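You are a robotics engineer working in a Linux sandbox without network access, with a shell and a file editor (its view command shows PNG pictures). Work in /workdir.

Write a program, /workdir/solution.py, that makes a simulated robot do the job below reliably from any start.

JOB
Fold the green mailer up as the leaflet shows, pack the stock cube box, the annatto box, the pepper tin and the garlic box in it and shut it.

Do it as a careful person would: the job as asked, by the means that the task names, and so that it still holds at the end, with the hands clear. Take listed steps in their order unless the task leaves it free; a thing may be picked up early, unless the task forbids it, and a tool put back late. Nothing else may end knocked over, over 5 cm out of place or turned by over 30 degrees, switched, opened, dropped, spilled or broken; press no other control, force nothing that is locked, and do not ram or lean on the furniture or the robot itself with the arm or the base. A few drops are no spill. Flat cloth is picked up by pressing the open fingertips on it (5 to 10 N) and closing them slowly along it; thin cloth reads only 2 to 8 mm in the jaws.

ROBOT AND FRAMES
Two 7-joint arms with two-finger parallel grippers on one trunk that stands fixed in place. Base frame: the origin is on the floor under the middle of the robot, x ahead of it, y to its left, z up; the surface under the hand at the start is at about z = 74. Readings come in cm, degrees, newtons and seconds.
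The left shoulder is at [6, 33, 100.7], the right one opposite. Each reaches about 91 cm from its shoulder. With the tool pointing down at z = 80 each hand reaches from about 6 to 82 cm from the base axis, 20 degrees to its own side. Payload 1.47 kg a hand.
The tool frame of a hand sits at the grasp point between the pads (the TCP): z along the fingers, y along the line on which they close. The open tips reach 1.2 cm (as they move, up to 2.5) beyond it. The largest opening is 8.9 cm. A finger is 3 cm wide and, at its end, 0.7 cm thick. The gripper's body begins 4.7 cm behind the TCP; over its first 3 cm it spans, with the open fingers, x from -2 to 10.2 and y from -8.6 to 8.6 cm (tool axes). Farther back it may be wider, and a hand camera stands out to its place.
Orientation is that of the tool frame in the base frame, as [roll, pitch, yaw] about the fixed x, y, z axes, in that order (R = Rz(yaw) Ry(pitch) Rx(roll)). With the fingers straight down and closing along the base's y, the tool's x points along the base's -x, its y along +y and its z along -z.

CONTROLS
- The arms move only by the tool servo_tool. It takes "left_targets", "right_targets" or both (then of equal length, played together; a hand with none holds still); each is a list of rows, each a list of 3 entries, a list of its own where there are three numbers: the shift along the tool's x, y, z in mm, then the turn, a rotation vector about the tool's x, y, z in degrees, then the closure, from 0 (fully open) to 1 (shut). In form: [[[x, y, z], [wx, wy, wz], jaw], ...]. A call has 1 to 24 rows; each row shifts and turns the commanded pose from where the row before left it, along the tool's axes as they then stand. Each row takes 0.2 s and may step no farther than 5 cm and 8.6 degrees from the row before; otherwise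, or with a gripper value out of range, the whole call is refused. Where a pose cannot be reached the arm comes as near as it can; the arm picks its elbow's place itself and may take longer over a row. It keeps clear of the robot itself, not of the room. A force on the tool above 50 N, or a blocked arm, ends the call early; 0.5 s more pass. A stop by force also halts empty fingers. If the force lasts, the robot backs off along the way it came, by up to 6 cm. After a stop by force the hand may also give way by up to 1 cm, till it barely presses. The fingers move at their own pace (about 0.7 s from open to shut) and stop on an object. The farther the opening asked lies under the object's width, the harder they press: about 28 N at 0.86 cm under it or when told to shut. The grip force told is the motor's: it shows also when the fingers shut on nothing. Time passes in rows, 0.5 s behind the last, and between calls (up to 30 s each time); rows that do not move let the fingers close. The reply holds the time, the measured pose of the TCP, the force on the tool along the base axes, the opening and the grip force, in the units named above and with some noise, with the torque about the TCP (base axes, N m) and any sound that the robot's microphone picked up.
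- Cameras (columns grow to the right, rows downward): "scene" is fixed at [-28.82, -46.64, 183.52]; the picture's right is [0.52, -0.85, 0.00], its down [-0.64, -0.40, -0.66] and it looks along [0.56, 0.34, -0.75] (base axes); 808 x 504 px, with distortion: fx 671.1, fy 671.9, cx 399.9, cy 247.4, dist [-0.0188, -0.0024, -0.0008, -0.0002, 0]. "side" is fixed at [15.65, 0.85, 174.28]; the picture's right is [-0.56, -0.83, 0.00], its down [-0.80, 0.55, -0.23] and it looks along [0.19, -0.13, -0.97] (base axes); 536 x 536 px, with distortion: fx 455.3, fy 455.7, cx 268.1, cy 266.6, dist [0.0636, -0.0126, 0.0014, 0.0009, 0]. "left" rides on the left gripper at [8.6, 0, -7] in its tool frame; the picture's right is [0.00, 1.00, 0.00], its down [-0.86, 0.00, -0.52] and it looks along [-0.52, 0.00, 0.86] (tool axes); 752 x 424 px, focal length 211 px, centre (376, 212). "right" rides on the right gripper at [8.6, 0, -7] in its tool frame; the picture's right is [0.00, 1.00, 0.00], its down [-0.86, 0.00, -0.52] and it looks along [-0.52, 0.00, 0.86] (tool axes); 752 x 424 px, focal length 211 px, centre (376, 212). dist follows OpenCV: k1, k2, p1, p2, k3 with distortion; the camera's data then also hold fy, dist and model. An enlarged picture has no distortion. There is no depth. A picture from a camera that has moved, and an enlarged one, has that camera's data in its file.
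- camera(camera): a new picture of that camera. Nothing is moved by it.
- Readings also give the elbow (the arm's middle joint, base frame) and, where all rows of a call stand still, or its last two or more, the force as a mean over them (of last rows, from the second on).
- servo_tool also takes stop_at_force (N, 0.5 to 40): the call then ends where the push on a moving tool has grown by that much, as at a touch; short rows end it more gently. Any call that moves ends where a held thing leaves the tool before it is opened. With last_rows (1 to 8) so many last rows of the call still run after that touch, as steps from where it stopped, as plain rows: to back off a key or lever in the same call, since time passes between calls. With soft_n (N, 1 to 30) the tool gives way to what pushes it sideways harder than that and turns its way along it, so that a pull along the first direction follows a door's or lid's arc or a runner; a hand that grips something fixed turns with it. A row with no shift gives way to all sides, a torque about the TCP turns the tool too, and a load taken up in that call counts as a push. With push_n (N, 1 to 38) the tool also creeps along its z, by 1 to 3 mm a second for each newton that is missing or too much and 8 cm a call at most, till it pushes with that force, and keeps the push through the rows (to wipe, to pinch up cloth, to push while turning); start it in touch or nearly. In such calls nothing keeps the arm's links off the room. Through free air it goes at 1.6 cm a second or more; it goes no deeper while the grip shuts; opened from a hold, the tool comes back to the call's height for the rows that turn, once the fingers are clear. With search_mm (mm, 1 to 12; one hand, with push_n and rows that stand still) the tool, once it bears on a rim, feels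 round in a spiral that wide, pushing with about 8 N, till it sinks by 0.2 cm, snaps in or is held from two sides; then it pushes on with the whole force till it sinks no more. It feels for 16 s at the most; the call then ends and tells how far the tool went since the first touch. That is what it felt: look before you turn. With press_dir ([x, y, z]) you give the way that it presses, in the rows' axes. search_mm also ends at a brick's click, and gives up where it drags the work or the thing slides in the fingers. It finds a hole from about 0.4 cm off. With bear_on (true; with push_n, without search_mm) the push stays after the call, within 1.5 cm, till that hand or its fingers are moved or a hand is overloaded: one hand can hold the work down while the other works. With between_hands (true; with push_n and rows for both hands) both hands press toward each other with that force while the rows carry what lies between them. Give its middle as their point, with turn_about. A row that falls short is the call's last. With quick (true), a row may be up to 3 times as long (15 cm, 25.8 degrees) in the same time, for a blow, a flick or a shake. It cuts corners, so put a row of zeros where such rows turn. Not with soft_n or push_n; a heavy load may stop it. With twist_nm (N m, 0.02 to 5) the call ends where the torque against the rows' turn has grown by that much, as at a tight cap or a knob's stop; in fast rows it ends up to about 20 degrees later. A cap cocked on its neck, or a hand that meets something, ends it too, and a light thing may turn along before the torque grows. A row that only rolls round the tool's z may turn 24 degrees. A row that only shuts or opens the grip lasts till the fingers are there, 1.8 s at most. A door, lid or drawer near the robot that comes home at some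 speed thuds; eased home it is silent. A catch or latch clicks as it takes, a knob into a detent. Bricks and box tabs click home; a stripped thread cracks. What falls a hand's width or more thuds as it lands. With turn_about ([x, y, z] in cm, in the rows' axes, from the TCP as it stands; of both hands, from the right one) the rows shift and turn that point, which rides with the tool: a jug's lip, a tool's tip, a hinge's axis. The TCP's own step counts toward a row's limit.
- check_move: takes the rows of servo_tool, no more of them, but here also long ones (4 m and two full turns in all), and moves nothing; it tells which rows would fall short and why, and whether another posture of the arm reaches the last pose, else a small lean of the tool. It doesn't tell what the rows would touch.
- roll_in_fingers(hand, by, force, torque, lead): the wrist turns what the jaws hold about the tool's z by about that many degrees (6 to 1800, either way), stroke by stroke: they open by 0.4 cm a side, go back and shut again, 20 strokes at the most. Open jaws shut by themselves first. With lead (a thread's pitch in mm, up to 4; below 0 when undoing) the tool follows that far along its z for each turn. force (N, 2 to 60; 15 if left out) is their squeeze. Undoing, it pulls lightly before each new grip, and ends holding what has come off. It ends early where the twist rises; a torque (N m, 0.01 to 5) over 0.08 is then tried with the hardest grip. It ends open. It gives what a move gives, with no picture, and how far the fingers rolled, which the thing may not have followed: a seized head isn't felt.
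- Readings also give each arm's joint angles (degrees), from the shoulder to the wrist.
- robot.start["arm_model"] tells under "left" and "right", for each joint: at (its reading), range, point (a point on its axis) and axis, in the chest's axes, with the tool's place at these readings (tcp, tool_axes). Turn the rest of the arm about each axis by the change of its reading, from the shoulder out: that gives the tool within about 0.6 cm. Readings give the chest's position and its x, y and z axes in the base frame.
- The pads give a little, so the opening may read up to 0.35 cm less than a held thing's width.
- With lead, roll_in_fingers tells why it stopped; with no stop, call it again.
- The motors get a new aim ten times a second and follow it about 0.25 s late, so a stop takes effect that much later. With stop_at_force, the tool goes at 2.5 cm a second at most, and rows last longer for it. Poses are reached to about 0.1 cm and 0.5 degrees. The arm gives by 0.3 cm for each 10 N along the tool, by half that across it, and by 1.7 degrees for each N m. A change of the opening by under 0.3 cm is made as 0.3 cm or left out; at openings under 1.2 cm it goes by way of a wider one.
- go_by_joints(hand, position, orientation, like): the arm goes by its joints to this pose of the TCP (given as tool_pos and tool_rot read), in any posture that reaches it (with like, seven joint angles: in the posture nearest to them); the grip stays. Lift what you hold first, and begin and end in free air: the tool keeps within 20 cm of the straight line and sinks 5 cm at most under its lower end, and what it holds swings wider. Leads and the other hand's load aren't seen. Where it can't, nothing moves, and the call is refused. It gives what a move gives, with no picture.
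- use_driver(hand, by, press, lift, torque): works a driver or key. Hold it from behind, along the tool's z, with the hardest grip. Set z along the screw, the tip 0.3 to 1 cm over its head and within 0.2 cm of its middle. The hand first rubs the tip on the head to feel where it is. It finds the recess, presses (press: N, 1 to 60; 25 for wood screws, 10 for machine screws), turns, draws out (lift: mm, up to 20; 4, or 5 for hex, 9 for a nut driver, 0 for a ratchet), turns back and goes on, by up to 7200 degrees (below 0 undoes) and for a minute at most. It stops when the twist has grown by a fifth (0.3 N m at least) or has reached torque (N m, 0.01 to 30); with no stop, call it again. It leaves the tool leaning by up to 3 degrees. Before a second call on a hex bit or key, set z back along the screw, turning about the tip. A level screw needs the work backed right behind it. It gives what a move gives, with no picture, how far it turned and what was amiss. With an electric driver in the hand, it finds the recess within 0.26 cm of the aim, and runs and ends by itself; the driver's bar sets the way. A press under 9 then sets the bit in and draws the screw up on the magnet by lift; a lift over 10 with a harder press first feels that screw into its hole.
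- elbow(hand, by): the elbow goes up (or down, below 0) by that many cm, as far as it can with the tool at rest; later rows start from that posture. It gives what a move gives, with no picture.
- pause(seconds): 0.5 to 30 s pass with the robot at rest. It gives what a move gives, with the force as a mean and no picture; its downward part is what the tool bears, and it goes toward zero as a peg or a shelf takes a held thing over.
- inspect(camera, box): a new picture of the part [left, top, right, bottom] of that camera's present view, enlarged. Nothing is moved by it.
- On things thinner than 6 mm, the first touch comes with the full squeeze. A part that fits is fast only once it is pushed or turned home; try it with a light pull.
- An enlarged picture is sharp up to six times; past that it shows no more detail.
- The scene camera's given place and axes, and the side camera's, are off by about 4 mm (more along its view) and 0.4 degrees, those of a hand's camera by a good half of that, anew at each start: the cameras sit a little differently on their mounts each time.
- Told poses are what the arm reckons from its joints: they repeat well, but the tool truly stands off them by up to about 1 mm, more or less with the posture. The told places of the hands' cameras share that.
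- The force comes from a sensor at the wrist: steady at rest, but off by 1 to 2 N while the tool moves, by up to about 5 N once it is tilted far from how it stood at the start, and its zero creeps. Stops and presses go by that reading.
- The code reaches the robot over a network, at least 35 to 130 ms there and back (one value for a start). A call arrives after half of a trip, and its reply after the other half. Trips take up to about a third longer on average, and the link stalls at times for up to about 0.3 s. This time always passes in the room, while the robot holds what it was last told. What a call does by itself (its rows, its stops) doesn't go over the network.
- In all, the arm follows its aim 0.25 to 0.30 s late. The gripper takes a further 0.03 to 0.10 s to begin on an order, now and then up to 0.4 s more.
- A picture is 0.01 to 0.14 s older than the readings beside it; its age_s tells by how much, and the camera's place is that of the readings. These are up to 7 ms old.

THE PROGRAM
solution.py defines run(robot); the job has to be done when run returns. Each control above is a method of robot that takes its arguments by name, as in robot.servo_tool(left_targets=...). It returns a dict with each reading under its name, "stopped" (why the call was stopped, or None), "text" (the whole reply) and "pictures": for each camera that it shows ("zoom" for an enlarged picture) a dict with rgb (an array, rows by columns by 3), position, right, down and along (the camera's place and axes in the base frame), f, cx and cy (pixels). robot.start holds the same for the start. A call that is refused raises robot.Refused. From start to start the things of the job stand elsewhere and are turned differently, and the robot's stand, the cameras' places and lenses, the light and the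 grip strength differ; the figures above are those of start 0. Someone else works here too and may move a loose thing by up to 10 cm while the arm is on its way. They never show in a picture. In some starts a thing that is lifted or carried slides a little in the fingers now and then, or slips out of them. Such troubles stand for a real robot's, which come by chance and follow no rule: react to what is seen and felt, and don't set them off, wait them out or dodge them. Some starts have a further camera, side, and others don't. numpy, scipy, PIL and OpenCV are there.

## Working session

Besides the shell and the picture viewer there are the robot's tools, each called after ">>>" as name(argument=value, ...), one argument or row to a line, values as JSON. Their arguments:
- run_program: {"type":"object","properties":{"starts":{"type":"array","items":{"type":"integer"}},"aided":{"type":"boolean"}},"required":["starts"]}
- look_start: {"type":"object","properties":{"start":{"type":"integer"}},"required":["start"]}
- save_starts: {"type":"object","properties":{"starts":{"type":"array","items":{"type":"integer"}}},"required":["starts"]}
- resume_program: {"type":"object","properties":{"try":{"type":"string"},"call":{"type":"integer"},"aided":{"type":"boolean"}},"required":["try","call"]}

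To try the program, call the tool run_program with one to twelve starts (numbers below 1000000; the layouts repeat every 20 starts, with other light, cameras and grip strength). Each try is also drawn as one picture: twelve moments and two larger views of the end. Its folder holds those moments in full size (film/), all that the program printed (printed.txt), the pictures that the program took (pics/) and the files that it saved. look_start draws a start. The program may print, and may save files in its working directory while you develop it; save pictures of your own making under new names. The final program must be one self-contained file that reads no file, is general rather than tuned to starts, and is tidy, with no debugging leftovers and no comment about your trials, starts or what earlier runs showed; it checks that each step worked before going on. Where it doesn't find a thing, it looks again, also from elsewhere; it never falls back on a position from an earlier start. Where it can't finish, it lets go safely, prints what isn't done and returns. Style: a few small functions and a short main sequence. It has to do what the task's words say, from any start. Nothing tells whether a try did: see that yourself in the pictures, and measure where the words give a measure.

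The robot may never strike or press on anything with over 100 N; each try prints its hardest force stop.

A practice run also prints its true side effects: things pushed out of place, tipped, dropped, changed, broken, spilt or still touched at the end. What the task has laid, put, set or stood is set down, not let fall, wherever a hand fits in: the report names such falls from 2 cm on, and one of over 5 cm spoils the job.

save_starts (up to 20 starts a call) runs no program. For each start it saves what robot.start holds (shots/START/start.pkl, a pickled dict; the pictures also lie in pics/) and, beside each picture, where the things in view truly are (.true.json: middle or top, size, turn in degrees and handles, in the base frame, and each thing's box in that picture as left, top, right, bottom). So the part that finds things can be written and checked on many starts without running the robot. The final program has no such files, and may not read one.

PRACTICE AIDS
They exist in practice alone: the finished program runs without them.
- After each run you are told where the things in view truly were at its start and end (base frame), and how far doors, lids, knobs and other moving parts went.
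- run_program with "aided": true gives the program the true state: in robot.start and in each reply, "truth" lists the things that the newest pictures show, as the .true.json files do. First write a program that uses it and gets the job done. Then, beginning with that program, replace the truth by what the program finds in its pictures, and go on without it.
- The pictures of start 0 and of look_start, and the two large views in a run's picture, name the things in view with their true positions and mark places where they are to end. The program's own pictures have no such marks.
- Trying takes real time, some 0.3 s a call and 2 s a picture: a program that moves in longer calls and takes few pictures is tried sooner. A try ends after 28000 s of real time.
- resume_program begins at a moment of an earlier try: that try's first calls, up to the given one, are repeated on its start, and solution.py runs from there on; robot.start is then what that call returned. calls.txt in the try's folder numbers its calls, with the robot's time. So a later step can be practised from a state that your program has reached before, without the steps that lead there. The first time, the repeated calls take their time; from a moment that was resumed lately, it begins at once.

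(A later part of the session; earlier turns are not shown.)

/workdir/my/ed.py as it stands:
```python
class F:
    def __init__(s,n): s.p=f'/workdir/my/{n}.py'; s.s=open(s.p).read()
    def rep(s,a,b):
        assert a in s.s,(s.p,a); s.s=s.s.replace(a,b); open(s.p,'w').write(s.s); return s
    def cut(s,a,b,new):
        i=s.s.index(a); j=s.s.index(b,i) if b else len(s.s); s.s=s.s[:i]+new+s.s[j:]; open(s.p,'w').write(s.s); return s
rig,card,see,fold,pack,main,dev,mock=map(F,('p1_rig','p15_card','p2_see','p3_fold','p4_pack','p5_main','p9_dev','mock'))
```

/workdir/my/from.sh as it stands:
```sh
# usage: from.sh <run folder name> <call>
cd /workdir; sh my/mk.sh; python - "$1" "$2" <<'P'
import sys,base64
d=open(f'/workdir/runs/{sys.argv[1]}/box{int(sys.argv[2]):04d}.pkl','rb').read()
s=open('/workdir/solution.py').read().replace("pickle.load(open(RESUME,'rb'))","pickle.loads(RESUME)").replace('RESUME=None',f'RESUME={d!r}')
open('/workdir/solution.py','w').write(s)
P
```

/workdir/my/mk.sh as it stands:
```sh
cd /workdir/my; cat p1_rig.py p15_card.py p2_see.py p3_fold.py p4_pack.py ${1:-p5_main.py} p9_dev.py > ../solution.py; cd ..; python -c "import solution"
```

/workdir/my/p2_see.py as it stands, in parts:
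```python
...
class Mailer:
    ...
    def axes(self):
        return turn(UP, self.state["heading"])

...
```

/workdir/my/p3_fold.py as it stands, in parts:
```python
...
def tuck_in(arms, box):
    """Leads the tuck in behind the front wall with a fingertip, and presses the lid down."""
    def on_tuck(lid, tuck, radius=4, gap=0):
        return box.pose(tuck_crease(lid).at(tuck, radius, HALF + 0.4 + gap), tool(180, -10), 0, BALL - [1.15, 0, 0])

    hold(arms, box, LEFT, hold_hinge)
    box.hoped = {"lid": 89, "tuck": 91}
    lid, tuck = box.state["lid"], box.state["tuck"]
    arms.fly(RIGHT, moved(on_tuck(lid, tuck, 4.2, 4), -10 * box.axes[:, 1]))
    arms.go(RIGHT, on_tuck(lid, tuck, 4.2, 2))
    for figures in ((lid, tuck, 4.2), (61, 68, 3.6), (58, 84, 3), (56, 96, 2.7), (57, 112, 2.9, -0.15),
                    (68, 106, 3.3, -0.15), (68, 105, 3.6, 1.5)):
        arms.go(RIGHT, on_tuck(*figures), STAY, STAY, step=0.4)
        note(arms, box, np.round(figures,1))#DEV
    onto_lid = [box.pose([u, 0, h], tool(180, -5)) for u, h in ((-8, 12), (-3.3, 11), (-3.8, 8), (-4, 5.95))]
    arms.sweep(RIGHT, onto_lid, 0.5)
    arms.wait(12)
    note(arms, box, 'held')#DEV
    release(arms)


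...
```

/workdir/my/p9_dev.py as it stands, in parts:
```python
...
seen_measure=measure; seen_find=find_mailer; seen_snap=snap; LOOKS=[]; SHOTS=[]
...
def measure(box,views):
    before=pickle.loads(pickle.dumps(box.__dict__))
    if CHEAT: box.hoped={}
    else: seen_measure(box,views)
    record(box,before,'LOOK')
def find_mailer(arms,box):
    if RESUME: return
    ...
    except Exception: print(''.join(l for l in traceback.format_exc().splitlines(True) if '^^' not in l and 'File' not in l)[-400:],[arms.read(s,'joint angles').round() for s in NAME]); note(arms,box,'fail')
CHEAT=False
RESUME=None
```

>>> run_program(
  starts=[107,100,110,113],
  aided=true,
)

```text
start 107: the program ran to its end; ended at 1786 s after 863 calls; force stops 0; side effects: none; picture: runs/070_start107/film.png
truly, at the start (base frame, cm): green mailer middle [35.0, 20.9, 74.1], turned -98.0 degrees; stock cube box middle [60.5, -0.9, 75.8], turned 166.0 degrees; green mailer inside top [35.4, 20.9, 74.3], turned -98.0 degrees; annatto box middle [59.2, -7.8, 75.8], turned 159.0 degrees; pepper tin middle [56.4, -14.3, 75.8], turned 165.0 degrees; garlic box middle [55.2, -21.2, 75.8], turned 161.0 degrees; seasoning board middle [57.6, -11.7, 75.6], turned 163.0 degrees; green mailer back wall middle [43.3, 19.7, 74.1], turned to -0.0 degrees (shut 90.0, open 0.0); green mailer lid middle [51.3, 18.6, 74.1], turned to -0.0 degrees (shut 90.0, open 0.0); green mailer right inner wall middle [32.4, 2.4, 74.1], turned to 0.0 degrees (shut 90.0, open 0.0); green mailer left back ear middle [44.7, 31.0, 74.1], turned to 0.0 degrees (shut 90.0, open 0.0); green mailer right back ear middle [41.5, 8.5, 74.1], turned to 0.0 degrees (shut 90.0, open 0.0); green mailer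 left outer wall middle [36.8, 33.0, 74.1], turned to -0.0 degrees (shut 90.0, open 0.0); green mailer right lid wing middle [49.9, 8.4, 74.1], turned to 0.0 degrees (shut 90.0, open 0.0); green mailer left lid wing middle [52.8, 28.8, 74.1], turned to 0.0 degrees (shut 90.0, open 0.0); green mailer right outer wall middle [33.3, 8.8, 74.1], turned to -0.0 degrees (shut 90.0, open 0.0)
truly, at the end (base frame, cm): green mailer middle [34.0, 7.3, 74.1], turned -84.0 degrees; stock cube box middle [33.8, 10.3, 75.1], turned -174.0 degrees; green mailer inside top [34.4, 7.4, 74.3], turned -84.0 degrees; annatto box middle [34.0, 4.2, 75.1], turned -174.0 degrees; pepper tin middle [35.3, 4.4, 76.8], turned -173.0 degrees; garlic box middle [33.7, 10.4, 76.8], turned -174.0 degrees; green mailer left lid wing middle [32.9, 15.3, 81.3], turned to 93.9 degrees (shut 90.0, open 0.0); green mailer left wall top middle [33.1, 16.3, 80.0], turned to 82.6 degrees (shut 90.0, open 0.0); green mailer tuck flap middle [28.2, 6.8, 85.6], turned to 44.4 degrees (shut 90.0, open 0.0); green mailer right lid wing middle [34.5, -0.7, 81.3], turned to 92.5 degrees (shut 90.0, open 0.0); green mailer left outer wall middle [33.1, 16.7, 77.1], turned to 89.6 degrees (shut 90.0, open 0.0); green mailer lid middle [35.0, 7.4, 83.0], turned to 53.3 degrees (shut 90.0, open 0.0); green mailer left inner wall middle [33.1, 15.9, 77.2], turned to 96.6 degrees (shut 90.0, open 0.0); green mailer right wall top middle [34.9, -1.6, 80.0], turned to 85.7 degrees (shut 90.0, open 0.0); green mailer left back ear middle [36.1, 16.6, 76.9], turned to 89.5 degrees (shut 90.0, open 0.0); green mailer right front ear middle [31.9, -1.9, 76.9], turned to 89.5 degrees (shut 90.0, open 0.0)
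truly, parts that move: green mailer back wall turns from 90 (shut) to 0 (open) degrees: -0 at the start, -0.1 to 145.6 on the way, 91.3 at the end; green mailer lid turns from 90 (shut) to 0 (open) degrees: -0 at the start, -6.3 to 87.6 on the way, 53.3 at the end; green mailer right inner wall turns from 90 (shut) to 0 (open) degrees: 0 at the start, 0 to 108.9 on the way, 93.6 at the end; green mailer left back ear turns from 90 (shut) to 0 (open) degrees: 0 at the start, -9.4 to 150.5 on the way, 89.5 at the end; green mailer right back ear turns from 90 (shut) to 0 (open) degrees: 0 at the start, -21.9 to 151.1 on the way, 89.5 at the end; green mailer left outer wall turns from 90 (shut) to 0 (open) degrees: -0 at the start, -0.1 to 90.4 on the way, 89.6 at the end; green mailer right lid wing turns from 90 (shut) to 0 (open) degrees: 0 at the start, 0 to 156.4 on the way, 92.5 at the end; green mailer left lid wing turns from 90 (shut) to 0 (open) degrees: 0 at the start, 0 to 159.1 on the way, 93.9 at the end

start 100: the program ran to its end; ended at 1621 s after 786 calls; force stops 0; side effects: none; picture: runs/070_start100/film.png
truly, at the start (base frame, cm): green mailer middle [34.1, 6.5, 74.1], turned -96.0 degrees; stock cube box middle [48.9, -22.3, 75.8], turned 162.0 degrees; green mailer inside top [34.5, 6.5, 74.3], turned -96.0 degrees; annatto box middle [47.1, -29.1, 75.8], turned 155.0 degrees; pepper tin middle [43.8, -35.3, 75.8], turned 161.0 degrees; garlic box middle [42.0, -42.1, 75.8], turned 157.0 degrees; green mailer right lid wing middle [49.4, -5.4, 74.1], turned to 0.0 degrees (shut 90.0, open 0.0); green mailer lid middle [50.4, 4.8, 74.1], turned to -0.0 degrees (shut 90.0, open 0.0); green mailer right back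 ear middle [41.0, -5.6, 74.1], turned to 0.0 degrees (shut 90.0, open 0.0); green mailer back wall middle [42.4, 5.7, 74.1], turned to -0.0 degrees (shut 90.0, open 0.0); seasoning board middle [45.2, -32.9, 75.6], turned 159.0 degrees; green mailer tuck flap middle [58.2, 4.0, 74.1], turned to -0.0 degrees (shut 90.0, open 0.0); green mailer right outer wall middle [32.8, -5.6, 74.1], turned to -0.0 degrees (shut 90.0, open 0.0); green mailer right wall top middle [32.5, -8.9, 74.1], turned to 0.0 degrees (shut 90.0, open 0.0); green mailer left lid wing middle [51.6, 15.1, 74.1], turned to 0.0 degrees (shut 90.0, open 0.0); green mailer left back ear middle [43.4, 17.0, 74.1], turned to 0.0 degrees (shut 90.0, open 0.0)
truly, at the end (base frame, cm): green mailer middle [36.5, 13.1, 74.1], turned -79.0 degrees; stock cube box middle [35.6, 15.8, 75.1], turned -167.0 degrees; green mailer inside top [36.9, 13.2, 74.3], turned -79.0 degrees; annatto box middle [36.7, 9.9, 75.1], turned -168.0 degrees; pepper tin middle [37.4, 10.0, 76.8], turned -168.0 degrees; garlic box middle [35.4, 15.9, 76.8], turned 12.0 degrees; green mailer left lid wing middle [34.7, 20.9, 81.3], turned to 93.9 degrees (shut 90.0, open 0.0); green mailer left wall top middle [34.7, 21.9, 80.0], turned to 80.4 degrees (shut 90.0, open 0.0); green mailer tuck flap middle [30.8, 11.9, 85.6], turned to 43.6 degrees (shut 90.0, open 0.0); green mailer right lid wing middle [37.8, 5.1, 81.3], turned to 93.2 degrees (shut 90.0, open 0.0); green mailer left outer wall middle [34.7, 22.3, 77.1], turned to 89.6 degrees (shut 90.0, open 0.0); green mailer left inner wall middle [34.8, 21.6, 77.2], turned to 98.8 degrees (shut 90.0, open 0.0); green mailer right wall top middle [38.3, 4.2, 80.0], turned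 to 88.7 degrees (shut 90.0, open 0.0); green mailer lid middle [37.5, 13.3, 83.0], turned to 53.3 degrees (shut 90.0, open 0.0); green mailer left front ear middle [31.8, 21.3, 76.9], turned to 89.5 degrees (shut 90.0, open 0.0); green mailer left back ear middle [37.7, 22.5, 76.9], turned to 89.5 degrees (shut 90.0, open 0.0)
truly, parts that move: green mailer right lid wing turns from 90 (shut) to 0 (open) degrees: 0 at the start, 0 to 157.4 on the way, 93.2 at the end; green mailer lid turns from 90 (shut) to 0 (open) degrees: -0 at the start, -6.9 to 87.6 on the way, 53.3 at the end; green mailer right back ear turns from 90 (shut) to 0 (open) degrees: 0 at the start, -19.6 to 151.2 on the way, 89.5 at the end; green mailer back wall turns from 90 (shut) to 0 (open) degrees: -0 at the start, -0.1 to 144.8 on the way, 91.2 at the end; green mailer tuck flap turns from 90 (shut) to 0 (open) degrees: -0 at the start, -0 to 94.8 on the way, 43.6 at the end; green mailer right outer wall turns from 90 (shut) to 0 (open) degrees: -0 at the start, -0 to 90.4 on the way, 89.5 at the end; green mailer right wall top turns from 90 (shut) to 0 (open) degrees: 0 at the start, -0.4 to 99.2 on the way, 88.7 at the end; green mailer left lid wing turns from 90 (shut) to 0 (open) degrees: 0 at the start, 0 to 158.7 on the way, 93.9 at the end

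start 110: the program ran to its end; ended at 1322 s after 641 calls; force stops 0; side effects: none; picture: runs/070_start110/film.png
truly, at the start (base frame, cm): green mailer middle [42.3, 17.2, 74.1], turned -73.0 degrees; stock cube box middle [68.7, -8.8, 75.8], turned 99.0 degrees; green mailer inside top [42.7, 17.3, 74.3], turned -73.0 degrees; annatto box middle [61.8, -10.3, 75.8], turned 92.0 degrees; pepper tin middle [54.8, -10.3, 75.8], turned 98.0 degrees; garlic box middle [47.9, -11.8, 75.8], turned 94.0 degrees; seasoning board middle [57.6, -10.4, 75.6], turned 96.0 degrees; green mailer right inner wall middle [47.6, -0.7, 74.1], turned to 0.0 degrees (shut 90.0, open 0.0); green mailer back wall middle [50.3, 19.5, 74.1], turned to -0.0 degrees (shut 90.0, open 0.0); green mailer front wall middle [34.4, 14.8, 74.1], turned to 0.0 degrees (shut 90.0, open 0.0); green mailer right wall top middle [46.7, 2.3, 74.1], turned to 0.0 degrees (shut 90.0, open 0.0); green mailer right outer wall middle [45.8, 5.4, 74.1], turned to -0.0 degrees (shut 90.0, open 0.0); green mailer right back ear middle [53.4, 8.6, 74.1], turned to 0.0 degrees (shut 90.0, open 0.0); green mailer right front ear middle [37.7, 3.9, 74.1], turned to -0.0 degrees (shut 90.0, open 0.0); green mailer left outer wall middle [38.8, 28.9, 74.1], turned to -0.0 degrees (shut 90.0, open 0.0); green mailer left back ear middle [46.9, 30.4, 74.1], turned to 0.0 degrees (shut 90.0, open 0.0)
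truly, at the end (base frame, cm): green mailer middle [44.1, 23.3, 74.1], turned -73.0 degrees; stock cube box middle [43.4, 26.0, 75.1], turned 17.0 degrees; annatto box middle [45.2, 20.2, 75.1], turned -163.0 degrees; pepper tin middle [45.1, 20.2, 76.8], turned -162.0 degrees; garlic box middle [43.2, 26.0, 76.8], turned -162.0 degrees; green mailer left wall top middle [41.5, 31.9, 80.0], turned to 80.8 degrees (shut 90.0, open 0.0); green mailer right wall top middle [46.7, 14.7, 80.0], turned to 82.1 degrees (shut 90.0, open 0.0); green mailer left front ear middle [38.5, 31.0, 77.0], turned to 89.5 degrees (shut 90.0, open 0.0); green mailer left lid wing middle [41.7, 31.0, 77.8], turned to 94.6 degrees (shut 90.0, open 0.0); green mailer left outer wall middle [41.4, 32.2, 77.1], turned to 89.6 degrees (shut 90.0, open 0.0); green mailer left inner wall middle [41.6, 31.6, 77.2], turned to 98.4 degrees (shut 90.0, open 0.0); green mailer right front ear middle [43.8, 13.8, 77.0], turned to 89.5 degrees (shut 90.0, open 0.0); green mailer left back ear middle [44.3, 32.8, 76.9], turned to 89.5 degrees (shut 90.0, open 0.0); green mailer right lid wing middle [46.4, 15.6, 77.8], turned to 95.4 degrees (shut 90.0, open 0.0); green mailer right outer wall middle [46.8, 14.3, 77.1], turned to 89.6 degrees (shut 90.0, open 0.0); green mailer right inner wall middle [46.6, 15.0, 77.2], turned to 97.1 degrees (shut 90.0, open 0.0)
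truly, parts that move: green mailer right inner wall turns from 90 (shut) to 0 (open) degrees: 0 at the start, 0 to 107.7 on the way, 97.1 at the end; green mailer back wall turns from 90 (shut) to 0 (open) degrees: -0 at the start, -0.1 to 145.8 on the way, 91.3 at the end; green mailer front wall turns from 90 (shut) to 0 (open) degrees: 0 at the start, 0 to 140 on the way, 89.1 at the end; green mailer right wall top turns from 90 (shut) to 0 (open) degrees: 0 at the start, -0.4 to 99.3 on the way, 82.1 at the end; green mailer right outer wall turns from 90 (shut) to 0 (open) degrees: -0 at the start, -0 to 90.4 on the way, 89.6 at the end; green mailer right back ear turns from 90 (shut) to 0 (open) degrees: 0 at the start, -22.5 to 152.2 on the way, 89.5 at the end; green mailer right front ear turns from 90 (shut) to 0 (open) degrees: -0 at the start, -7.4 to 151.4 on the way, 89.5 at the end; green mailer left outer wall turns from 90 (shut) to 0 (open) degrees: -0 at the start, -0.1 to 90.4 on the way, 89.6 at the end

start 113: the program ran to its end; ended at 1339 s after 637 calls; force stops 0; side effects: none; picture: runs/070_start113/film.png
truly, at the start (base frame, cm): green mailer middle [40.0, 17.2, 74.1], turned -57.0 degrees; stock cube box middle [37.3, -14.8, 75.8], turned -102.0 degrees; green mailer inside top [40.3, 17.4, 74.3], turned -57.0 degrees; annatto box middle [44.3, -15.9, 75.8], turned -109.0 degrees; pepper tin middle [50.8, -18.5, 75.8], turned -103.0 degrees; garlic box middle [57.8, -19.6, 75.8], turned -107.0 degrees; green mailer right outer wall middle [46.7, 7.0, 74.1], turned to -0.0 degrees (shut 90.0, open 0.0); green mailer right back ear middle [53.0, 12.2, 74.1], turned to 0.0 degrees (shut 90.0, open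 0.0); green mailer right wall top middle [48.5, 4.3, 74.1], turned to 0.0 degrees (shut 90.0, open 0.0); green mailer back wall middle [47.0, 21.8, 74.1], turned to -0.0 degrees (shut 90.0, open 0.0); green mailer right front ear middle [39.4, 3.3, 74.1], turned to -0.0 degrees (shut 90.0, open 0.0); green mailer front wall middle [33.1, 12.7, 74.1], turned to 0.0 degrees (shut 90.0, open 0.0); green mailer right inner wall middle [50.2, 1.6, 74.1], turned to 0.0 degrees (shut 90.0, open 0.0); seasoning board middle [48.2, -17.4, 75.6], turned -105.0 degrees; green mailer right lid wing middle [59.5, 17.6, 74.1], turned to 0.0 degrees (shut 90.0, open 0.0); green mailer lid middle [53.8, 26.2, 74.1], turned to -0.0 degrees (shut 90.0, open 0.0)
truly, at the end (base frame, cm): green mailer middle [43.6, 18.0, 74.1], turned -72.0 degrees; stock cube box middle [42.6, 20.5, 75.1], turned 18.0 degrees; annatto box middle [44.3, 14.8, 75.1], turned 18.0 degrees; pepper tin middle [44.7, 15.0, 76.8], turned 18.0 degrees; garlic box middle [42.3, 20.6, 76.8], turned 18.0 degrees; green mailer left wall top middle [40.9, 26.5, 80.0], turned to 81.2 degrees (shut 90.0, open 0.0); green mailer right wall top middle [46.4, 9.4, 80.0], turned to 83.0 degrees (shut 90.0, open 0.0); green mailer left front ear middle [38.0, 25.6, 77.0], turned to 89.5 degrees (shut 90.0, open 0.0); green mailer left lid wing middle [41.2, 25.7, 77.7], turned to 93.2 degrees (shut 90.0, open 0.0); green mailer left outer wall middle [40.8, 26.9, 77.1], turned to 89.6 degrees (shut 90.0, open 0.0); green mailer left inner wall middle [41.0, 26.2, 77.2], turned to 98.0 degrees (shut 90.0, open 0.0); green mailer right front ear middle [43.4, 8.4, 77.0], turned to 89.5 degrees (shut 90.0, open 0.0);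 green mailer left back ear middle [43.7, 27.4, 76.9], turned to 89.5 degrees (shut 90.0, open 0.0); green mailer right lid wing middle [46.1, 10.3, 77.7], turned to 93.3 degrees (shut 90.0, open 0.0); green mailer right outer wall middle [46.5, 9.0, 77.1], turned to 89.6 degrees (shut 90.0, open 0.0); green mailer right inner wall middle [46.2, 9.7, 77.2], turned to 96.2 degrees (shut 90.0, open 0.0)
truly, parts that move: green mailer right outer wall turns from 90 (shut) to 0 (open) degrees: -0 at the start, -0 to 90.4 on the way, 89.6 at the end; green mailer right back ear turns from 90 (shut) to 0 (open) degrees: 0 at the start, -22.5 to 151.4 on the way, 89.5 at the end; green mailer right wall top turns from 90 (shut) to 0 (open) degrees: 0 at the start, -0.4 to 99.2 on the way, 83 at the end; green mailer back wall turns from 90 (shut) to 0 (open) degrees: -0 at the start, -0.1 to 145.9 on the way, 91.3 at the end; green mailer right front ear turns from 90 (shut) to 0 (open) degrees: -0 at the start, -7.9 to 153.6 on the way, 89.5 at the end; green mailer front wall turns from 90 (shut) to 0 (open) degrees: 0 at the start, 0 to 140.2 on the way, 89.1 at the end; green mailer right inner wall turns from 90 (shut) to 0 (open) degrees: 0 at the start, 0 to 107.5 on the way, 96.2 at the end; green mailer right lid wing turns from 90 (shut) to 0 (open) degrees: 0 at the start, 0 to 157.3 on the way, 93.3 at the end
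```

```bash
cd /workdir; for s in 107 100 110; do echo == $s; sed -n '/lower_lid/,$p' runs/070_start$s/log.txt | cut -c1-170 | head -48; done
```

```text
== 107
STEP 655 lower_lid
  sw lid=81 Lw=94 Rw=93 back=91 M [-0.6 -0.   0.1] -0 
LOOK 673 [34.   7.2] 5 lid=52
STEP 673 crease_tuck
  sw lid=56 Fl[ 2 -2 10]
  backed Fl[ 4 -1 14]
LOOK 684 [33.9  7.2] 6 lid=60 !x-0.3
  -8.55 tuck=46 front=91 lid=86 Fl[ 3  0 13] Fr[-4 -1  2]
  sw tuck=94 lid=61 Fl[ 5  0 13] Fr[-3  0  0]
  sw tuck=54 lid=57 Fl[ 4  0 14]
LOOK 702 [33.8  7.2] 6 lid=60 tuck=53 !x-0.3
STEP 702 tuck_in
  [60.2 52.9  4.2] lid=59 Fl[ 3  0 14]
  [61.  68.   3.6] tuck=60 lid=63 Fl[ 3  0 13]
  [58 84  3] tuck=68 Fl[ 3  0 13] Fr[-4  0  1]
  [56.  96.   2.7] tuck=84 lid=61 Fl[ 4  0 13] Fr[-6 -1  2]
  [ 57.  112.    2.9  -0.2] tuck=96 back=89 lid=65 Fl[ 7 -1 11] Fr[-13  -2   7]
  [ 68.  106.    3.3  -0.2] tuck=86 lid=76 Fl[ 6  0 11] Fr[-11  -2   6] M [ 0.4 -0.1  0.1] -0 
  [ 68.  105.    3.6   1.5] tuck=60 back=91 Fl[ 5  0 12] M [ 0.4 -0.1  0.1] -0 
  sw tuck=41 lid=86 Fl[ 4  0 12] Fr[-2 -3 11] M [ 0.3 -0.1  0.1] -0 
  held tuck=39 Fl[ 4  0 12] Fr[-2 -2  9] M [ 0.3 -0.1  0.1] -0 
  STOP 720 stopped in row 4 (left hand): the held thing left the tool; the commanded p
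LOOK 734 [33.7  7.2] 6 lid=55 tuck=48 !x-0.3
STEP 734 tuck_in
  sw lid=57 Fl[ 1  0 12] M [ 0.3 -0.1  0.1] -1 
  backed Fl[ 4 -1 14] M [ 0.3 -0.1  0.1] -1 
LOOK 745 [33.6  7.2] 7 lid=59 !x-0.4
  [59.4 47.8  4.2] tuck=48 Fl[ 3  0 15] M [ 0.3 -0.1  0.1] -1 
  [61.  68.   3.6] tuck=60 lid=63 Fl[ 3  0 14] M [ 0.3 -0.1  0.1] -1 
  [58 84  3] tuck=68 Fl[ 3  0 14] Fr[-3  0  1] M [ 0.3 -0.1  0.1] -1 
  [56.  96.   2.7] tuck=83 lid=61 Fl[ 4  0 14] Fr[-5  0  2] M [ 0.3 -0.1  0.2] -1 
  [ 57.  112.    2.9  -0.2] tuck=96 back=89 lid=65 Fl[ 7  0 12] Fr[-12  -2   6] M [ 0.3 -0.1  0.1] -1 
  [ 68.  106.    3.3  -0.2] tuck=86 lid=76 Fl[ 6  0 13] Fr[-12  -1   6] M [ 0.4 -0.1  0.1] -1 
  [ 68.  105.    3.6   1.5] tuck=60 back=91 Fl[ 4  0 14] M [ 0.4 -0.1  0.1] -1 
  sw tuck=40 lid=87 Fl[ 4  1 13] Fr[-1 -4 11] M [ 0.4 -0.1  0.1] -1 
  held tuck=38 Fl[ 4  1 14] Fr[-1 -4 10] M [ 0.4 -0.1  0.1] -1 
  STOP 763 stopped in row 4 (left hand): the held thing left the tool; the commanded p
LOOK 777 [33.6  7.2] 6 lid=56 tuck=43 !x-0.3
STEP 777 tuck_in
  sw lid=57 Fl[ 1 -1 12] M [ 0.3 -0.1  0.1] -1 
  backed Fl[ 3  0 17] M [ 0.3 -0.1  0.1] 0 
LOOK 788 [33.6  7.2] 7 lid=60 !x-0.3
  [60.4 43.   4.2] tuck=45 Fl[ 3  0 17] M [ 0.3 -0.1  0.1] -1 
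  [61.  68.   3.6] tuck=58 lid=64 Fl[ 3  0 15] M [ 0.3 -0.1  0.1] -1 
  [58 84  3] tuck=66 Fl[ 3  0 15] Fr[-3  1  1] M [ 0.3 -0.1  0.1] -1 
  [56.  96.   2.7] tuck=82 Fl[ 4  0 15] Fr[-6  0  2] M [ 0.3 -0.1  0.2] -1 
  [ 57.  112.    2.9  -0.2] tuck=94 back=89 lid=67 Fl[ 7  0 13] Fr[-12  -3   6] M [ 0.3 -0.1  0.2] -1 
  [ 68.  106.    3.3  -0.2] tuck=85 back=91 lid=77 Lt=83 Fl[ 7  0 13] Fr[-11  -1   5] M [ 0.5 -0.1  0.1] -2 
== 100
STEP 579 lower_lid
  sw lid=82 Lw=94 Rw=93 back=91
LOOK 597 [36.7 12.8] 11 lid=52
STEP 597 crease_tuck
  sw lid=56 Fl[ 1 -1 10]
  backed Fl[ 3  0 14]
LOOK 608 [36.5 12.8] 13 lid=59 !x-0.2 !heading+2.0
  -8.55 tuck=44 front=91 lid=86 Fl[ 2  0 14] Fr[-3 -1  2]
  sw tuck=91 lid=61 Fl[ 4  0 13] Fr[-3 -1  0]
  sw tuck=52 lid=58 Fl[ 3  0 14]
LOOK 626 [36.5 12.8] 12 lid=60 tuck=52
STEP 626 tuck_in
  [59.8 51.7  4.2] Fl[ 3  0 14]
  [61.  68.   3.6] tuck=58 lid=64 Fl[ 3  0 13]
  [58 84  3] tuck=66 Fl[ 3  0 13] Fr[-4  0  1]
  [56.  96.   2.7] tuck=79 Fl[ 4  0 13] Fr[-6 -1  2]
  [ 57.  112.    2.9  -0.2] tuck=95 back=89 lid=66 Fl[ 7  0 12] Fr[-12  -2   5]
  [ 68.  106.    3.3  -0.2] tuck=85 lid=77 Fl[ 6  0 12] Fr[-10  -1   5] M [0.3 0.  0.1] -1 
  [ 68.  105.    3.6   1.5] tuck=59 back=91 Fl[ 5  1 14] M [0.3 0.  0.1] -1 
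  sw tuck=40 lid=86 Fl[ 4  1 13] Fr[-2 -4 10] M [0.3 0.  0.1] -1 
  held tuck=38 Fl[ 4  0 13] Fr[-2 -3  9] M [0.3 0.  0.1] -1 
  STOP 644 stopped in row 3 (left hand): the held thing left the tool; the commanded p
LOOK 658 [36.6 12.9] 11 lid=55 tuck=43
STEP 658 tuck_in
  sw lid=57 Fl[ 0 -1 12]
  backed Fl[ 3  0 16]
LOOK 669 [36.5 12.9] 12 lid=60
  [59.8 43.5  4.2] tuck=45 Fl[ 3  0 16]
  [61.  68.   3.6] tuck=57 lid=64 Fl[ 3  0 16]
  [58 84  3] tuck=64 Fl[ 3  0 16] Fr[-3  0  1]
  [56.  96.   2.7] tuck=80 Fl[ 4 -1 15] Fr[-6 -1  2]
  [ 57.  112.    2.9  -0.2] tuck=94 back=89 lid=68 Fl[ 7  0 14] Fr[-12  -3   6]
  [ 68.  106.    3.3  -0.2] tuck=82 lid=79 Fl[ 6  0 14] Fr[-12  -2   7]
  [ 68.  105.    3.6   1.5] tuck=58 back=91 Fl[ 4  0 16]
  sw tuck=40 lid=86 Fl[ 4  0 15] Fr[-2 -5 11]
  held tuck=38 Fl[ 4  0 15] Fr[-2 -4 10]
  STOP 687 stopped in row 5 (left hand): the held thing left the tool; the commanded p
LOOK 701 [36.5 13. ] 11 lid=55 tuck=43
STEP 701 tuck_in
  sw lid=57 Fl[ 2 -2 10]
  backed Fl[ 5  1 14]
LOOK 712 [36.4 12.9] 13 lid=60 !heading+1.7
  [59.7 43.3  4.2] tuck=45 Fl[ 4  0 15]
  [61.  68.   3.6] tuck=57 lid=64 Fl[ 3  0 15]
  [58 84  3] tuck=63 Fl[ 3  0 15] Fr[-3  0  1]
  [56.  96.   2.7] tuck=76 Fl[ 4  0 14] Fr[-6 -1  2]
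  [ 57.  112.    2.9  -0.2] tuck=93 back=89 lid=68 Fl[ 7  0 12] Fr[-12  -3   6]
  [ 68.  106.    3.3  -0.2] tuck=82 lid=79 Fl[ 6  0 13] Fr[-11  -2   7]
== 110
STEP 562 lower_lid
  sw lid=82 Rw=96 Lw=95 back=91
LOOK 580 [44.3 23.4] 16 lid=52
STEP 580 crease_tuck
  sw lid=56 Fl[ 3 -1  9]
  backed Fl[ 4  0 15]
LOOK 591 [44.2 23.6] 17 lid=60 !y+0.3
  -8.55 tuck=49 front=91 lid=86 Fl[ 3  0 14] Fr[-4  1  0] M [-0.1 -0.3  0.1] 0 
  sw tuck=97 lid=60 Fl[ 5  0 14] Fr[-4  1  0] M [-0.1 -0.3  0.1] 0 
  sw tuck=57 lid=54 Fl[ 5  0 14] M [-0.1 -0.3  0.1] 0 
LOOK 609 [44.2 23.5] 16 lid=60 tuck=56
STEP 609 tuck_in
  [60.2 56.1  4.2] lid=59 Fl[ 3  0 14]
  [61.  68.   3.6] tuck=67 lid=61 Fl[ 3  0 14] Fr[-2  1  1]
  [58 84  3] tuck=86 lid=58 Fl[ 4  0 14] Fr[-4  0  1]
  [56.  96.   2.7] tuck=98 lid=56 Fl[ 5  0 14] Fr[-5  0  1]
  [ 57.  112.    2.9  -0.2] tuck=118 lid=59 Fl[ 4  0 13] Fr[-5 -1  2]
  [ 68.  106.    3.3  -0.2] tuck=112 lid=72 Fl[ 4  0 13] Fr[-4  0  1]
  [ 68.  105.    3.6   1.5] tuck=103 Fl[ 3  0 14]
  sw lid=90 tuck=90 front=89 Fl[ 3  0 13] Fr[0 0 2]
  held Fl[ 2  0 13]
  STOP 627 stopped in row 5 (left hand): the held thing left the tool; the commanded p
LOOK 641 [44.  23.4] 16 lid=91 tuck=91
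DONE
```

```bash
cd /workdir/my && python - <<'E'
from ed import *
fold.rep("""    for figures in ((lid, tuck, 4.2), (61, 68, 3.6), (58, 84, 3), (56, 96, 2.7), (57, 112, 2.9, -0.15),
                    (68, 106, 3.3, -0.15), (68, 105, 3.6, 1.5)):
""","""    for figures in ((lid, tuck, 4.2), (61, 66, 3.7), (61, 80, 3.2), (57, 100, 2.9), (56, 122, 2.7), (62, 119, 2.8),
                    (70, 109, 2.9), (68, 105, 3.6, 1.5)):
""")
dev.rep("""    else: seen_measure(box,views)
""","""    else: seen_measure(box,views)
    box.state.update(x=box.state['x']+BIAS*box.axes[0,0],y=box.state['y']+BIAS*box.axes[1,0])
""")
dev.rep("CHEAT=False","CHEAT=False\nBIAS=0")
E
cd ..; sh my/from.sh 070_start107 673; sed -n 670,675p runs/070_start107/calls.txt
```

```text
670 1358.3 s servo_tool
671 1358.5 s camera
672 1360.0 s servo_tool
673 1360.0 s camera
674 1364.5 s go_by_joints
675 1366.3 s servo_tool
```

>>> resume_program(
  try="070_start107",
  call=673,
  aided=true,
)

```text
start 107: the program ran to its end; ended at 1506 s after 62 calls; force stops 0; side effects: none; picture: runs/071_start107/film.png
truly, at the start (base frame, cm): green mailer middle [35.0, 20.9, 74.1], turned -98.0 degrees; stock cube box middle [60.5, -0.9, 75.8], turned 166.0 degrees; green mailer inside top [35.4, 20.9, 74.3], turned -98.0 degrees; annatto box middle [59.2, -7.8, 75.8], turned 159.0 degrees; pepper tin middle [56.4, -14.3, 75.8], turned 165.0 degrees; garlic box middle [55.2, -21.2, 75.8], turned 161.0 degrees; seasoning board middle [57.6, -11.7, 75.6], turned 163.0 degrees; green mailer back wall middle [43.3, 19.7, 74.1], turned to -0.0 degrees (shut 90.0, open 0.0); green mailer lid middle [51.3, 18.6, 74.1], turned to -0.0 degrees (shut 90.0, open 0.0); green mailer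 right inner wall middle [32.4, 2.4, 74.1], turned to 0.0 degrees (shut 90.0, open 0.0); green mailer left back ear middle [44.7, 31.0, 74.1], turned to 0.0 degrees (shut 90.0, open 0.0); green mailer right back ear middle [41.5, 8.5, 74.1], turned to 0.0 degrees (shut 90.0, open 0.0); green mailer left outer wall middle [36.8, 33.0, 74.1], turned to -0.0 degrees (shut 90.0, open 0.0); green mailer right lid wing middle [49.9, 8.4, 74.1], turned to 0.0 degrees (shut 90.0, open 0.0); green mailer left lid wing middle [52.8, 28.8, 74.1], turned to 0.0 degrees (shut 90.0, open 0.0); green mailer right outer wall middle [33.3, 8.8, 74.1], turned to -0.0 degrees (shut 90.0, open 0.0)
truly, at the end (base frame, cm): green mailer middle [34.0, 7.1, 74.1], turned -84.0 degrees; stock cube box middle [33.7, 10.0, 75.1], turned -174.0 degrees; green mailer inside top [34.4, 7.1, 74.3], turned -84.0 degrees; annatto box middle [34.0, 4.0, 75.1], turned -174.0 degrees; pepper tin middle [35.2, 4.1, 76.8], turned -173.0 degrees; garlic box middle [33.6, 10.1, 76.8], turned -174.0 degrees; green mailer left wall top middle [33.1, 16.0, 80.0], turned to 82.9 degrees (shut 90.0, open 0.0); green mailer left lid wing middle [33.2, 15.1, 77.8], turned to 94.1 degrees (shut 90.0, open 0.0); green mailer left outer wall middle [33.1, 16.4, 77.1], turned to 89.6 degrees (shut 90.0, open 0.0); green mailer left inner wall middle [33.1, 15.7, 77.2], turned to 96.3 degrees (shut 90.0, open 0.0); green mailer right wall top middle [34.8, -1.9, 80.0], turned to 85.6 degrees (shut 90.0, open 0.0); green mailer left back ear middle [36.1, 16.3, 76.9], turned to 89.5 degrees (shut 90.0, open 0.0); green mailer right front ear middle [31.8, -2.2, 77.0], turned to 89.5 degrees (shut 90.0, open 0.0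); green mailer lid middle [34.0, 7.1, 79.9], turned to 89.6 degrees (shut 90.0, open 0.0); green mailer right lid wing middle [34.8, -1.0, 77.8], turned to 92.6 degrees (shut 90.0, open 0.0); green mailer right outer wall middle [34.9, -2.3, 77.1], turned to 89.5 degrees (shut 90.0, open 0.0)
truly, parts that move: green mailer back wall turns from 90 (shut) to 0 (open) degrees: -0 at the start, -0.1 to 145.6 on the way, 91.3 at the end; green mailer lid turns from 90 (shut) to 0 (open) degrees: -0 at the start, -6.3 to 89.6 on the way, 89.6 at the end; green mailer right inner wall turns from 90 (shut) to 0 (open) degrees: 0 at the start, 0 to 108.9 on the way, 93.7 at the end; green mailer left back ear turns from 90 (shut) to 0 (open) degrees: 0 at the start, -9.4 to 150.5 on the way, 89.5 at the end; green mailer right back ear turns from 90 (shut) to 0 (open) degrees: 0 at the start, -21.9 to 151.1 on the way, 89.5 at the end; green mailer left outer wall turns from 90 (shut) to 0 (open) degrees: -0 at the start, -0.1 to 90.4 on the way, 89.6 at the end; green mailer right lid wing turns from 90 (shut) to 0 (open) degrees: 0 at the start, 0 to 156.4 on the way, 92.6 at the end; green mailer left lid wing turns from 90 (shut) to 0 (open) degrees: 0 at the start, 0 to 159.1 on the way, 94.1 at the end
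```

```bash
cd /workdir; d=$(ls -dtr runs/*|tail -1); echo $d; cut -c1-150 $d/log.txt | head -60
```

```text
runs/071_start107
STEP 673 crease_tuck
  sw back=91 lid=56 Lw=94 Lbe=90 Lt=83 Li=96 Lo=90 Rw=93 Rbe=90 Rt=86 Fl[ 2 -2  9]
  backed Fl[ 3  0 17]
LOOK 684 [33.8  7.2] 6 lid=59 !x-0.4 !heading+1.3
  -8.55 tuck=45 front=91 lid=86 Rfe=90 Fl[ 3  0 15] Fr[-4 -1  2] M [ 0.3 -0.1  0.1] -1 
  sw tuck=93 lid=60 Fl[ 6 -1 13] Fr[-3 -1  0] M [ 0.3 -0.1  0.1] -1 
  sw tuck=54 lid=58 Fl[ 5  0 14] M [ 0.3 -0.1  0.1] -0 
LOOK 702 [33.8  7.2] 6 lid=60 tuck=54 !x-0.3
STEP 702 tuck_in
  [59.9 54.4  4.2] Fl[ 4 -1 14]
  [61.  66.   3.7] tuck=58 lid=63 Fl[ 4  0 13]
  [61.  80.   3.2] tuck=69 Fl[ 4 -1 13] Fr[-3  0  1]
  [ 57.  100.    2.9] tuck=92 lid=60 Fl[ 4 -1 13] Fr[-5  0  2]
  [ 56.  122.    2.7] tuck=117 Fl[ 5 -1 13] Fr[-6  0  2]
  [ 62.  119.    2.8] lid=66 Fl[ 5 -1 13] Fr[-4  0  2]
  [ 70.  109.    2.9] tuck=105 lid=74 Fl[ 4 -1 13] Fr[-3  1  1]
  [ 68.  105.    3.6   1.5] tuck=102 Lfe=90 Fl[ 3 -1 13]
  sw lid=90 tuck=90 front=89 Fl[ 3 -1 13] Fr[0 0 2]
  held Fl[ 3  0 13]
  STOP 721 stopped in row 4 (left hand): the held thing left the tool; the commanded p
LOOK 735 [33.7  7.1] 6 lid=92 tuck=100 !x-0.3 !tuck+10.0
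DONE
```

```bash
cd /workdir; sed -i 's/^BIAS=.*/BIAS=-0.35/' solution.py
```

```text
(no output)
```

>>> resume_program(
  try="070_start107",
  call=673,
  aided=true,
)

```text
start 107: the program ran to its end; ended at 1790 s after 191 calls; force stops 0; side effects: none; picture: runs/072_start107/film.png
truly, at the start (base frame, cm): green mailer middle [35.0, 20.9, 74.1], turned -98.0 degrees; stock cube box middle [60.5, -0.9, 75.8], turned 166.0 degrees; green mailer inside top [35.4, 20.9, 74.3], turned -98.0 degrees; annatto box middle [59.2, -7.8, 75.8], turned 159.0 degrees; pepper tin middle [56.4, -14.3, 75.8], turned 165.0 degrees; garlic box middle [55.2, -21.2, 75.8], turned 161.0 degrees; seasoning board middle [57.6, -11.7, 75.6], turned 163.0 degrees; green mailer back wall middle [43.3, 19.7, 74.1], turned to -0.0 degrees (shut 90.0, open 0.0); green mailer lid middle [51.3, 18.6, 74.1], turned to -0.0 degrees (shut 90.0, open 0.0); green mailer right inner wall middle [32.4, 2.4, 74.1], turned to 0.0 degrees (shut 90.0, open 0.0); green mailer left back ear middle [44.7, 31.0, 74.1], turned to 0.0 degrees (shut 90.0, open 0.0); green mailer right back ear middle [41.5, 8.5, 74.1], turned to 0.0 degrees (shut 90.0, open 0.0); green mailer left outer wall middle [36.8, 33.0, 74.1], turned to -0.0 degrees (shut 90.0, open 0.0); green mailer right lid wing middle [49.9, 8.4, 74.1], turned to 0.0 degrees (shut 90.0, open 0.0); green mailer left lid wing middle [52.8, 28.8, 74.1], turned to 0.0 degrees (shut 90.0, open 0.0); green mailer right outer wall middle [33.3, 8.8, 74.1], turned to -0.0 degrees (shut 90.0, open 0.0)
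truly, at the end (base frame, cm): green mailer left wall top middle [32.7, 16.2, 80.0], turned to 82.6 degrees (shut 90.0, open 0.0); green mailer left lid wing middle [32.8, 15.2, 77.8], turned to 93.9 degrees (shut 90.0, open 0.0); green mailer left outer wall middle [32.6, 16.5, 77.1], turned to 89.6 degrees (shut 90.0, open 0.0); green mailer left inner wall middle [32.7, 15.8, 77.2], turned to 96.6 degrees (shut 90.0, open 0.0); green mailer right wall top middle [34.6, -1.8, 80.0], turned to 85.7 degrees (shut 90.0, open 0.0); green mailer lid middle [33.6, 7.2, 79.9], turned to 89.1 degrees (shut 90.0, open 0.0); green mailer right lid wing middle [34.5, -0.9, 77.8], turned to 92.5 degrees (shut 90.0, open 0.0); green mailer right outer wall middle [34.6, -2.1, 77.1], turned to 89.5 degrees (shut 90.0, open 0.0); green mailer right inner wall middle [34.5, -1.4, 77.2], turned to 93.6 degrees (shut 90.0, open 0.0); green mailer tuck flap middle [28.5, 6.7, 77.3], turned to 90.5 degrees (shut 90.0, open 0.0); green mailer front wall middle [28.2, 6.6, 77.0], turned to 89.1 degrees (shut 90.0, open 0.0); green mailer back wall middle [38.9, 7.8, 77.1], turned to 91.3 degrees (shut 90.0, open 0.0); seasoning board middle [57.6, -11.7, 75.6], turned 163.0 degrees
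truly, parts that move: green mailer back wall turns from 90 (shut) to 0 (open) degrees: -0 at the start, -0 to 91.3 on the way, 91.3 at the end; green mailer lid turns from 90 (shut) to 0 (open) degrees: -0 at the start, -0 to 89.1 on the way, 89.1 at the end; green mailer right inner wall turns from 90 (shut) to 0 (open) degrees: 0 at the start, 0 to 93.7 on the way, 93.6 at the end; green mailer left back ear turns from 90 (shut) to 0 (open) degrees: 0 at the start, 0 to 0 on the way, 0 at the end; green mailer right back ear turns from 90 (shut) to 0 (open) degrees: 0 at the start, 0 to 0 on the way, 0 at the end; green mailer left outer wall turns from 90 (shut) to 0 (open) degrees: -0 at the start, -0 to 89.6 on the way, 89.6 at the end; green mailer right lid wing turns from 90 (shut) to 0 (open) degrees: 0 at the start, 0 to 92.7 on the way, 92.5 at the end; green mailer left lid wing turns from 90 (shut) to 0 (open) degrees: 0 at the start, 0 to 94.2 on the way, 93.9 at the end
```

```bash
cd /workdir; d=$(ls -dtr runs/*|tail -1); echo $d; sed 's/ M \[.*//' $d/log.txt | cut -c1-110 | head -40; sed -i 's/^BIAS=.*/BIAS=0.75/' solution.py
```

```text
runs/072_start107
STEP 673 crease_tuck
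  sw back=91 lid=56 Lw=94 Lt=83 Li=96 Lo=90 Rw=93 Rt=86 front=90 Ri=94 Fl[ 2 -2 10]
  backed Ro=90 Fl[ 5  0 14]
LOOK 684 [33.5  7.2] 6 lid=60 !x-0.6 !heading+1.2
  -8.55 tuck=41 front=91 lid=87 Fl[ 3 -1 13] Fr[-4  0  2]
  sw tuck=89 lid=60 Fl[ 5 -1 13] Fr[-3  0  0]
  sw tuck=52 lid=58 Fl[ 5 -1 14]
LOOK 702 [33.5  7.2] 6 lid=61 tuck=47 !x-0.6 !lid+3.4 !tuck-5.1
STEP 702 tuck_in
  [61.2 47.2  4.2] Fl[ 4 -1 13]
  [61.  66.   3.7] tuck=54 lid=64 Fl[ 3 -1 13]
  [61.  80.   3.2] tuck=59 lid=67 Fl[ 3 -1 13]
  [ 57.  100.    2.9] tuck=71 Fl[ 5 -1 12] Fr[-6  0  2]
  [ 56.  122.    2.7] tuck=93 back=90 Fl[ 9 -1 10] Fr[-12  -2   5]
  [ 62.  119.    2.8] tuck=88 lid=74 Fl[ 8 -1 11] Fr[-12  -2   5]
  [ 70.  109.    2.9] tuck=80 lid=80 Fl[ 6 -1 12] Fr[-9 -1  4]
  [ 68.  105.    3.6   1.5] tuck=57 back=91 lid=77 Fl[ 4  0 13]
  sw tuck=40 lid=86 Fl[ 4  0 12] Fr[-1 -3 10]
  held tuck=38 Fl[ 3  0 13] Fr[-1 -2  9]
  STOP 721 stopped in row 4 (left hand): the held thing left the tool; the commanded p
LOOK 735 [33.3  7.1] 6 lid=55 tuck=42 !x-0.7
STEP 735 tuck_in
  sw lid=57 tuck=42 Fl[ 2 -2 14]
  backed Fl[ 3  0 16]
LOOK 745 [33.3  7.2] 7 lid=60 !x-0.7
  [60.  41.9  4.2] Fl[ 3  0 16]
  [61.  66.   3.7] tuck=54 lid=63 Fl[ 3  0 16]
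  [61.  80.   3.2] tuck=60 lid=66 Fl[ 3 -1 15]
  [ 57.  100.    2.9] tuck=70 Fl[ 4 -1 15] Fr[-5  0  2]
  [ 56.  122.    2.7] tuck=94 Fl[ 7 -1 13] Fr[-10  -1   4]
  [ 62.  119.    2.8] tuck=89 back=89 lid=72 Fl[ 7 -1 13] Fr[-10  -2   5]
  [ 70.  109.    2.9] tuck=81 lid=79 Fl[ 5  0 14] Fr[-6  0  2]
  [ 68.  105.    3.6   1.5] tuck=58 back=91 lid=76 Fl[ 3  0 15]
  sw tuck=40 lid=86 Fl[ 3  0 14] Fr[-1 -3 10]
  held Fl[ 3  0 14] Fr[-1 -2  9]
  STOP 764 stopped in row 4 (left hand): the held thing left the tool; the commanded p
LOOK 778 [33.2  7.2] 6 lid=56 tuck=40 !x-0.7
STEP 778 tuck_in
  sw lid=57 tuck=43 Fl[ 2 -2 15]
  backed Fl[ 3  0 15]
```

>>> resume_program(
  try="070_start107",
  call=673,
  aided=true,
)

```text
start 107: the program ran to its end; ended at 1604 s after 107 calls; force stops 0; side effects: none; picture: runs/073_start107/film.png
truly, at the start (base frame, cm): green mailer middle [35.0, 20.9, 74.1], turned -98.0 degrees; stock cube box middle [60.5, -0.9, 75.8], turned 166.0 degrees; green mailer inside top [35.4, 20.9, 74.3], turned -98.0 degrees; annatto box middle [59.2, -7.8, 75.8], turned 159.0 degrees; pepper tin middle [56.4, -14.3, 75.8], turned 165.0 degrees; garlic box middle [55.2, -21.2, 75.8], turned 161.0 degrees; seasoning board middle [57.6, -11.7, 75.6], turned 163.0 degrees; green mailer back wall middle [43.3, 19.7, 74.1], turned to -0.0 degrees (shut 90.0, open 0.0); green mailer lid middle [51.3, 18.6, 74.1], turned to -0.0 degrees (shut 90.0, open 0.0); green mailer right inner wall middle [32.4, 2.4, 74.1], turned to 0.0 degrees (shut 90.0, open 0.0); green mailer left back ear middle [44.7, 31.0, 74.1], turned to 0.0 degrees (shut 90.0, open 0.0); green mailer right back ear middle [41.5, 8.5, 74.1], turned to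 0.0 degrees (shut 90.0, open 0.0); green mailer left outer wall middle [36.8, 33.0, 74.1], turned to -0.0 degrees (shut 90.0, open 0.0); green mailer right lid wing middle [49.9, 8.4, 74.1], turned to 0.0 degrees (shut 90.0, open 0.0); green mailer left lid wing middle [52.8, 28.8, 74.1], turned to 0.0 degrees (shut 90.0, open 0.0); green mailer right outer wall middle [33.3, 8.8, 74.1], turned to -0.0 degrees (shut 90.0, open 0.0)
truly, at the end (base frame, cm): green mailer left wall top middle [32.1, 16.0, 80.0], turned to 82.9 degrees (shut 90.0, open 0.0); green mailer right wall top middle [34.0, -2.0, 80.0], turned to 85.6 degrees (shut 90.0, open 0.0); green mailer left lid wing middle [32.2, 15.0, 77.7], turned to 94.1 degrees (shut 90.0, open 0.0); green mailer left outer wall middle [32.1, 16.3, 77.1], turned to 89.6 degrees (shut 90.0, open 0.0); green mailer left inner wall middle [32.2, 15.6, 77.2], turned to 96.3 degrees (shut 90.0, open 0.0); green mailer right lid wing middle [33.9, -1.1, 77.7], turned to 92.6 degrees (shut 90.0, open 0.0); green mailer right outer wall middle [34.0, -2.3, 77.1], turned to 89.5 degrees (shut 90.0, open 0.0); green mailer right inner wall middle [34.0, -1.6, 77.2], turned to 93.7 degrees (shut 90.0, open 0.0); green mailer lid middle [33.1, 7.0, 79.8], turned to 89.9 degrees (shut 90.0, open 0.0); green mailer tuck flap middle [27.9, 6.5, 77.2], turned to 89.7 degrees (shut 90.0, open 0.0); green mailer back wall middle [38.4, 7.6, 77.1], turned to 91.3 degrees (shut 90.0, open 0.0); green mailer front wall middle [27.6, 6.4, 77.0], turned to 89.1 degrees (shut 90.0, open 0.0); seasoning board middle [57.6, -11.7, 75.6], turned 163.0 degrees
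truly, parts that move: green mailer back wall turns from 90 (shut) to 0 (open) degrees: -0 at the start, -0 to 91.4 on the way, 91.3 at the end; green mailer lid turns from 90 (shut) to 0 (open) degrees: -0 at the start, -0 to 90 on the way, 89.9 at the end; green mailer right inner wall turns from 90 (shut) to 0 (open) degrees: 0 at the start, 0 to 93.7 on the way, 93.7 at the end; green mailer left back ear turns from 90 (shut) to 0 (open) degrees: 0 at the start, 0 to 0 on the way, 0 at the end; green mailer right back ear turns from 90 (shut) to 0 (open) degrees: 0 at the start, 0 to 0 on the way, 0 at the end; green mailer left outer wall turns from 90 (shut) to 0 (open) degrees: -0 at the start, -0 to 89.6 on the way, 89.6 at the end; green mailer right lid wing turns from 90 (shut) to 0 (open) degrees: 0 at the start, 0 to 92.7 on the way, 92.6 at the end; green mailer left lid wing turns from 90 (shut) to 0 (open) degrees: 0 at the start, 0 to 94.2 on the way, 94.1 at the end
```

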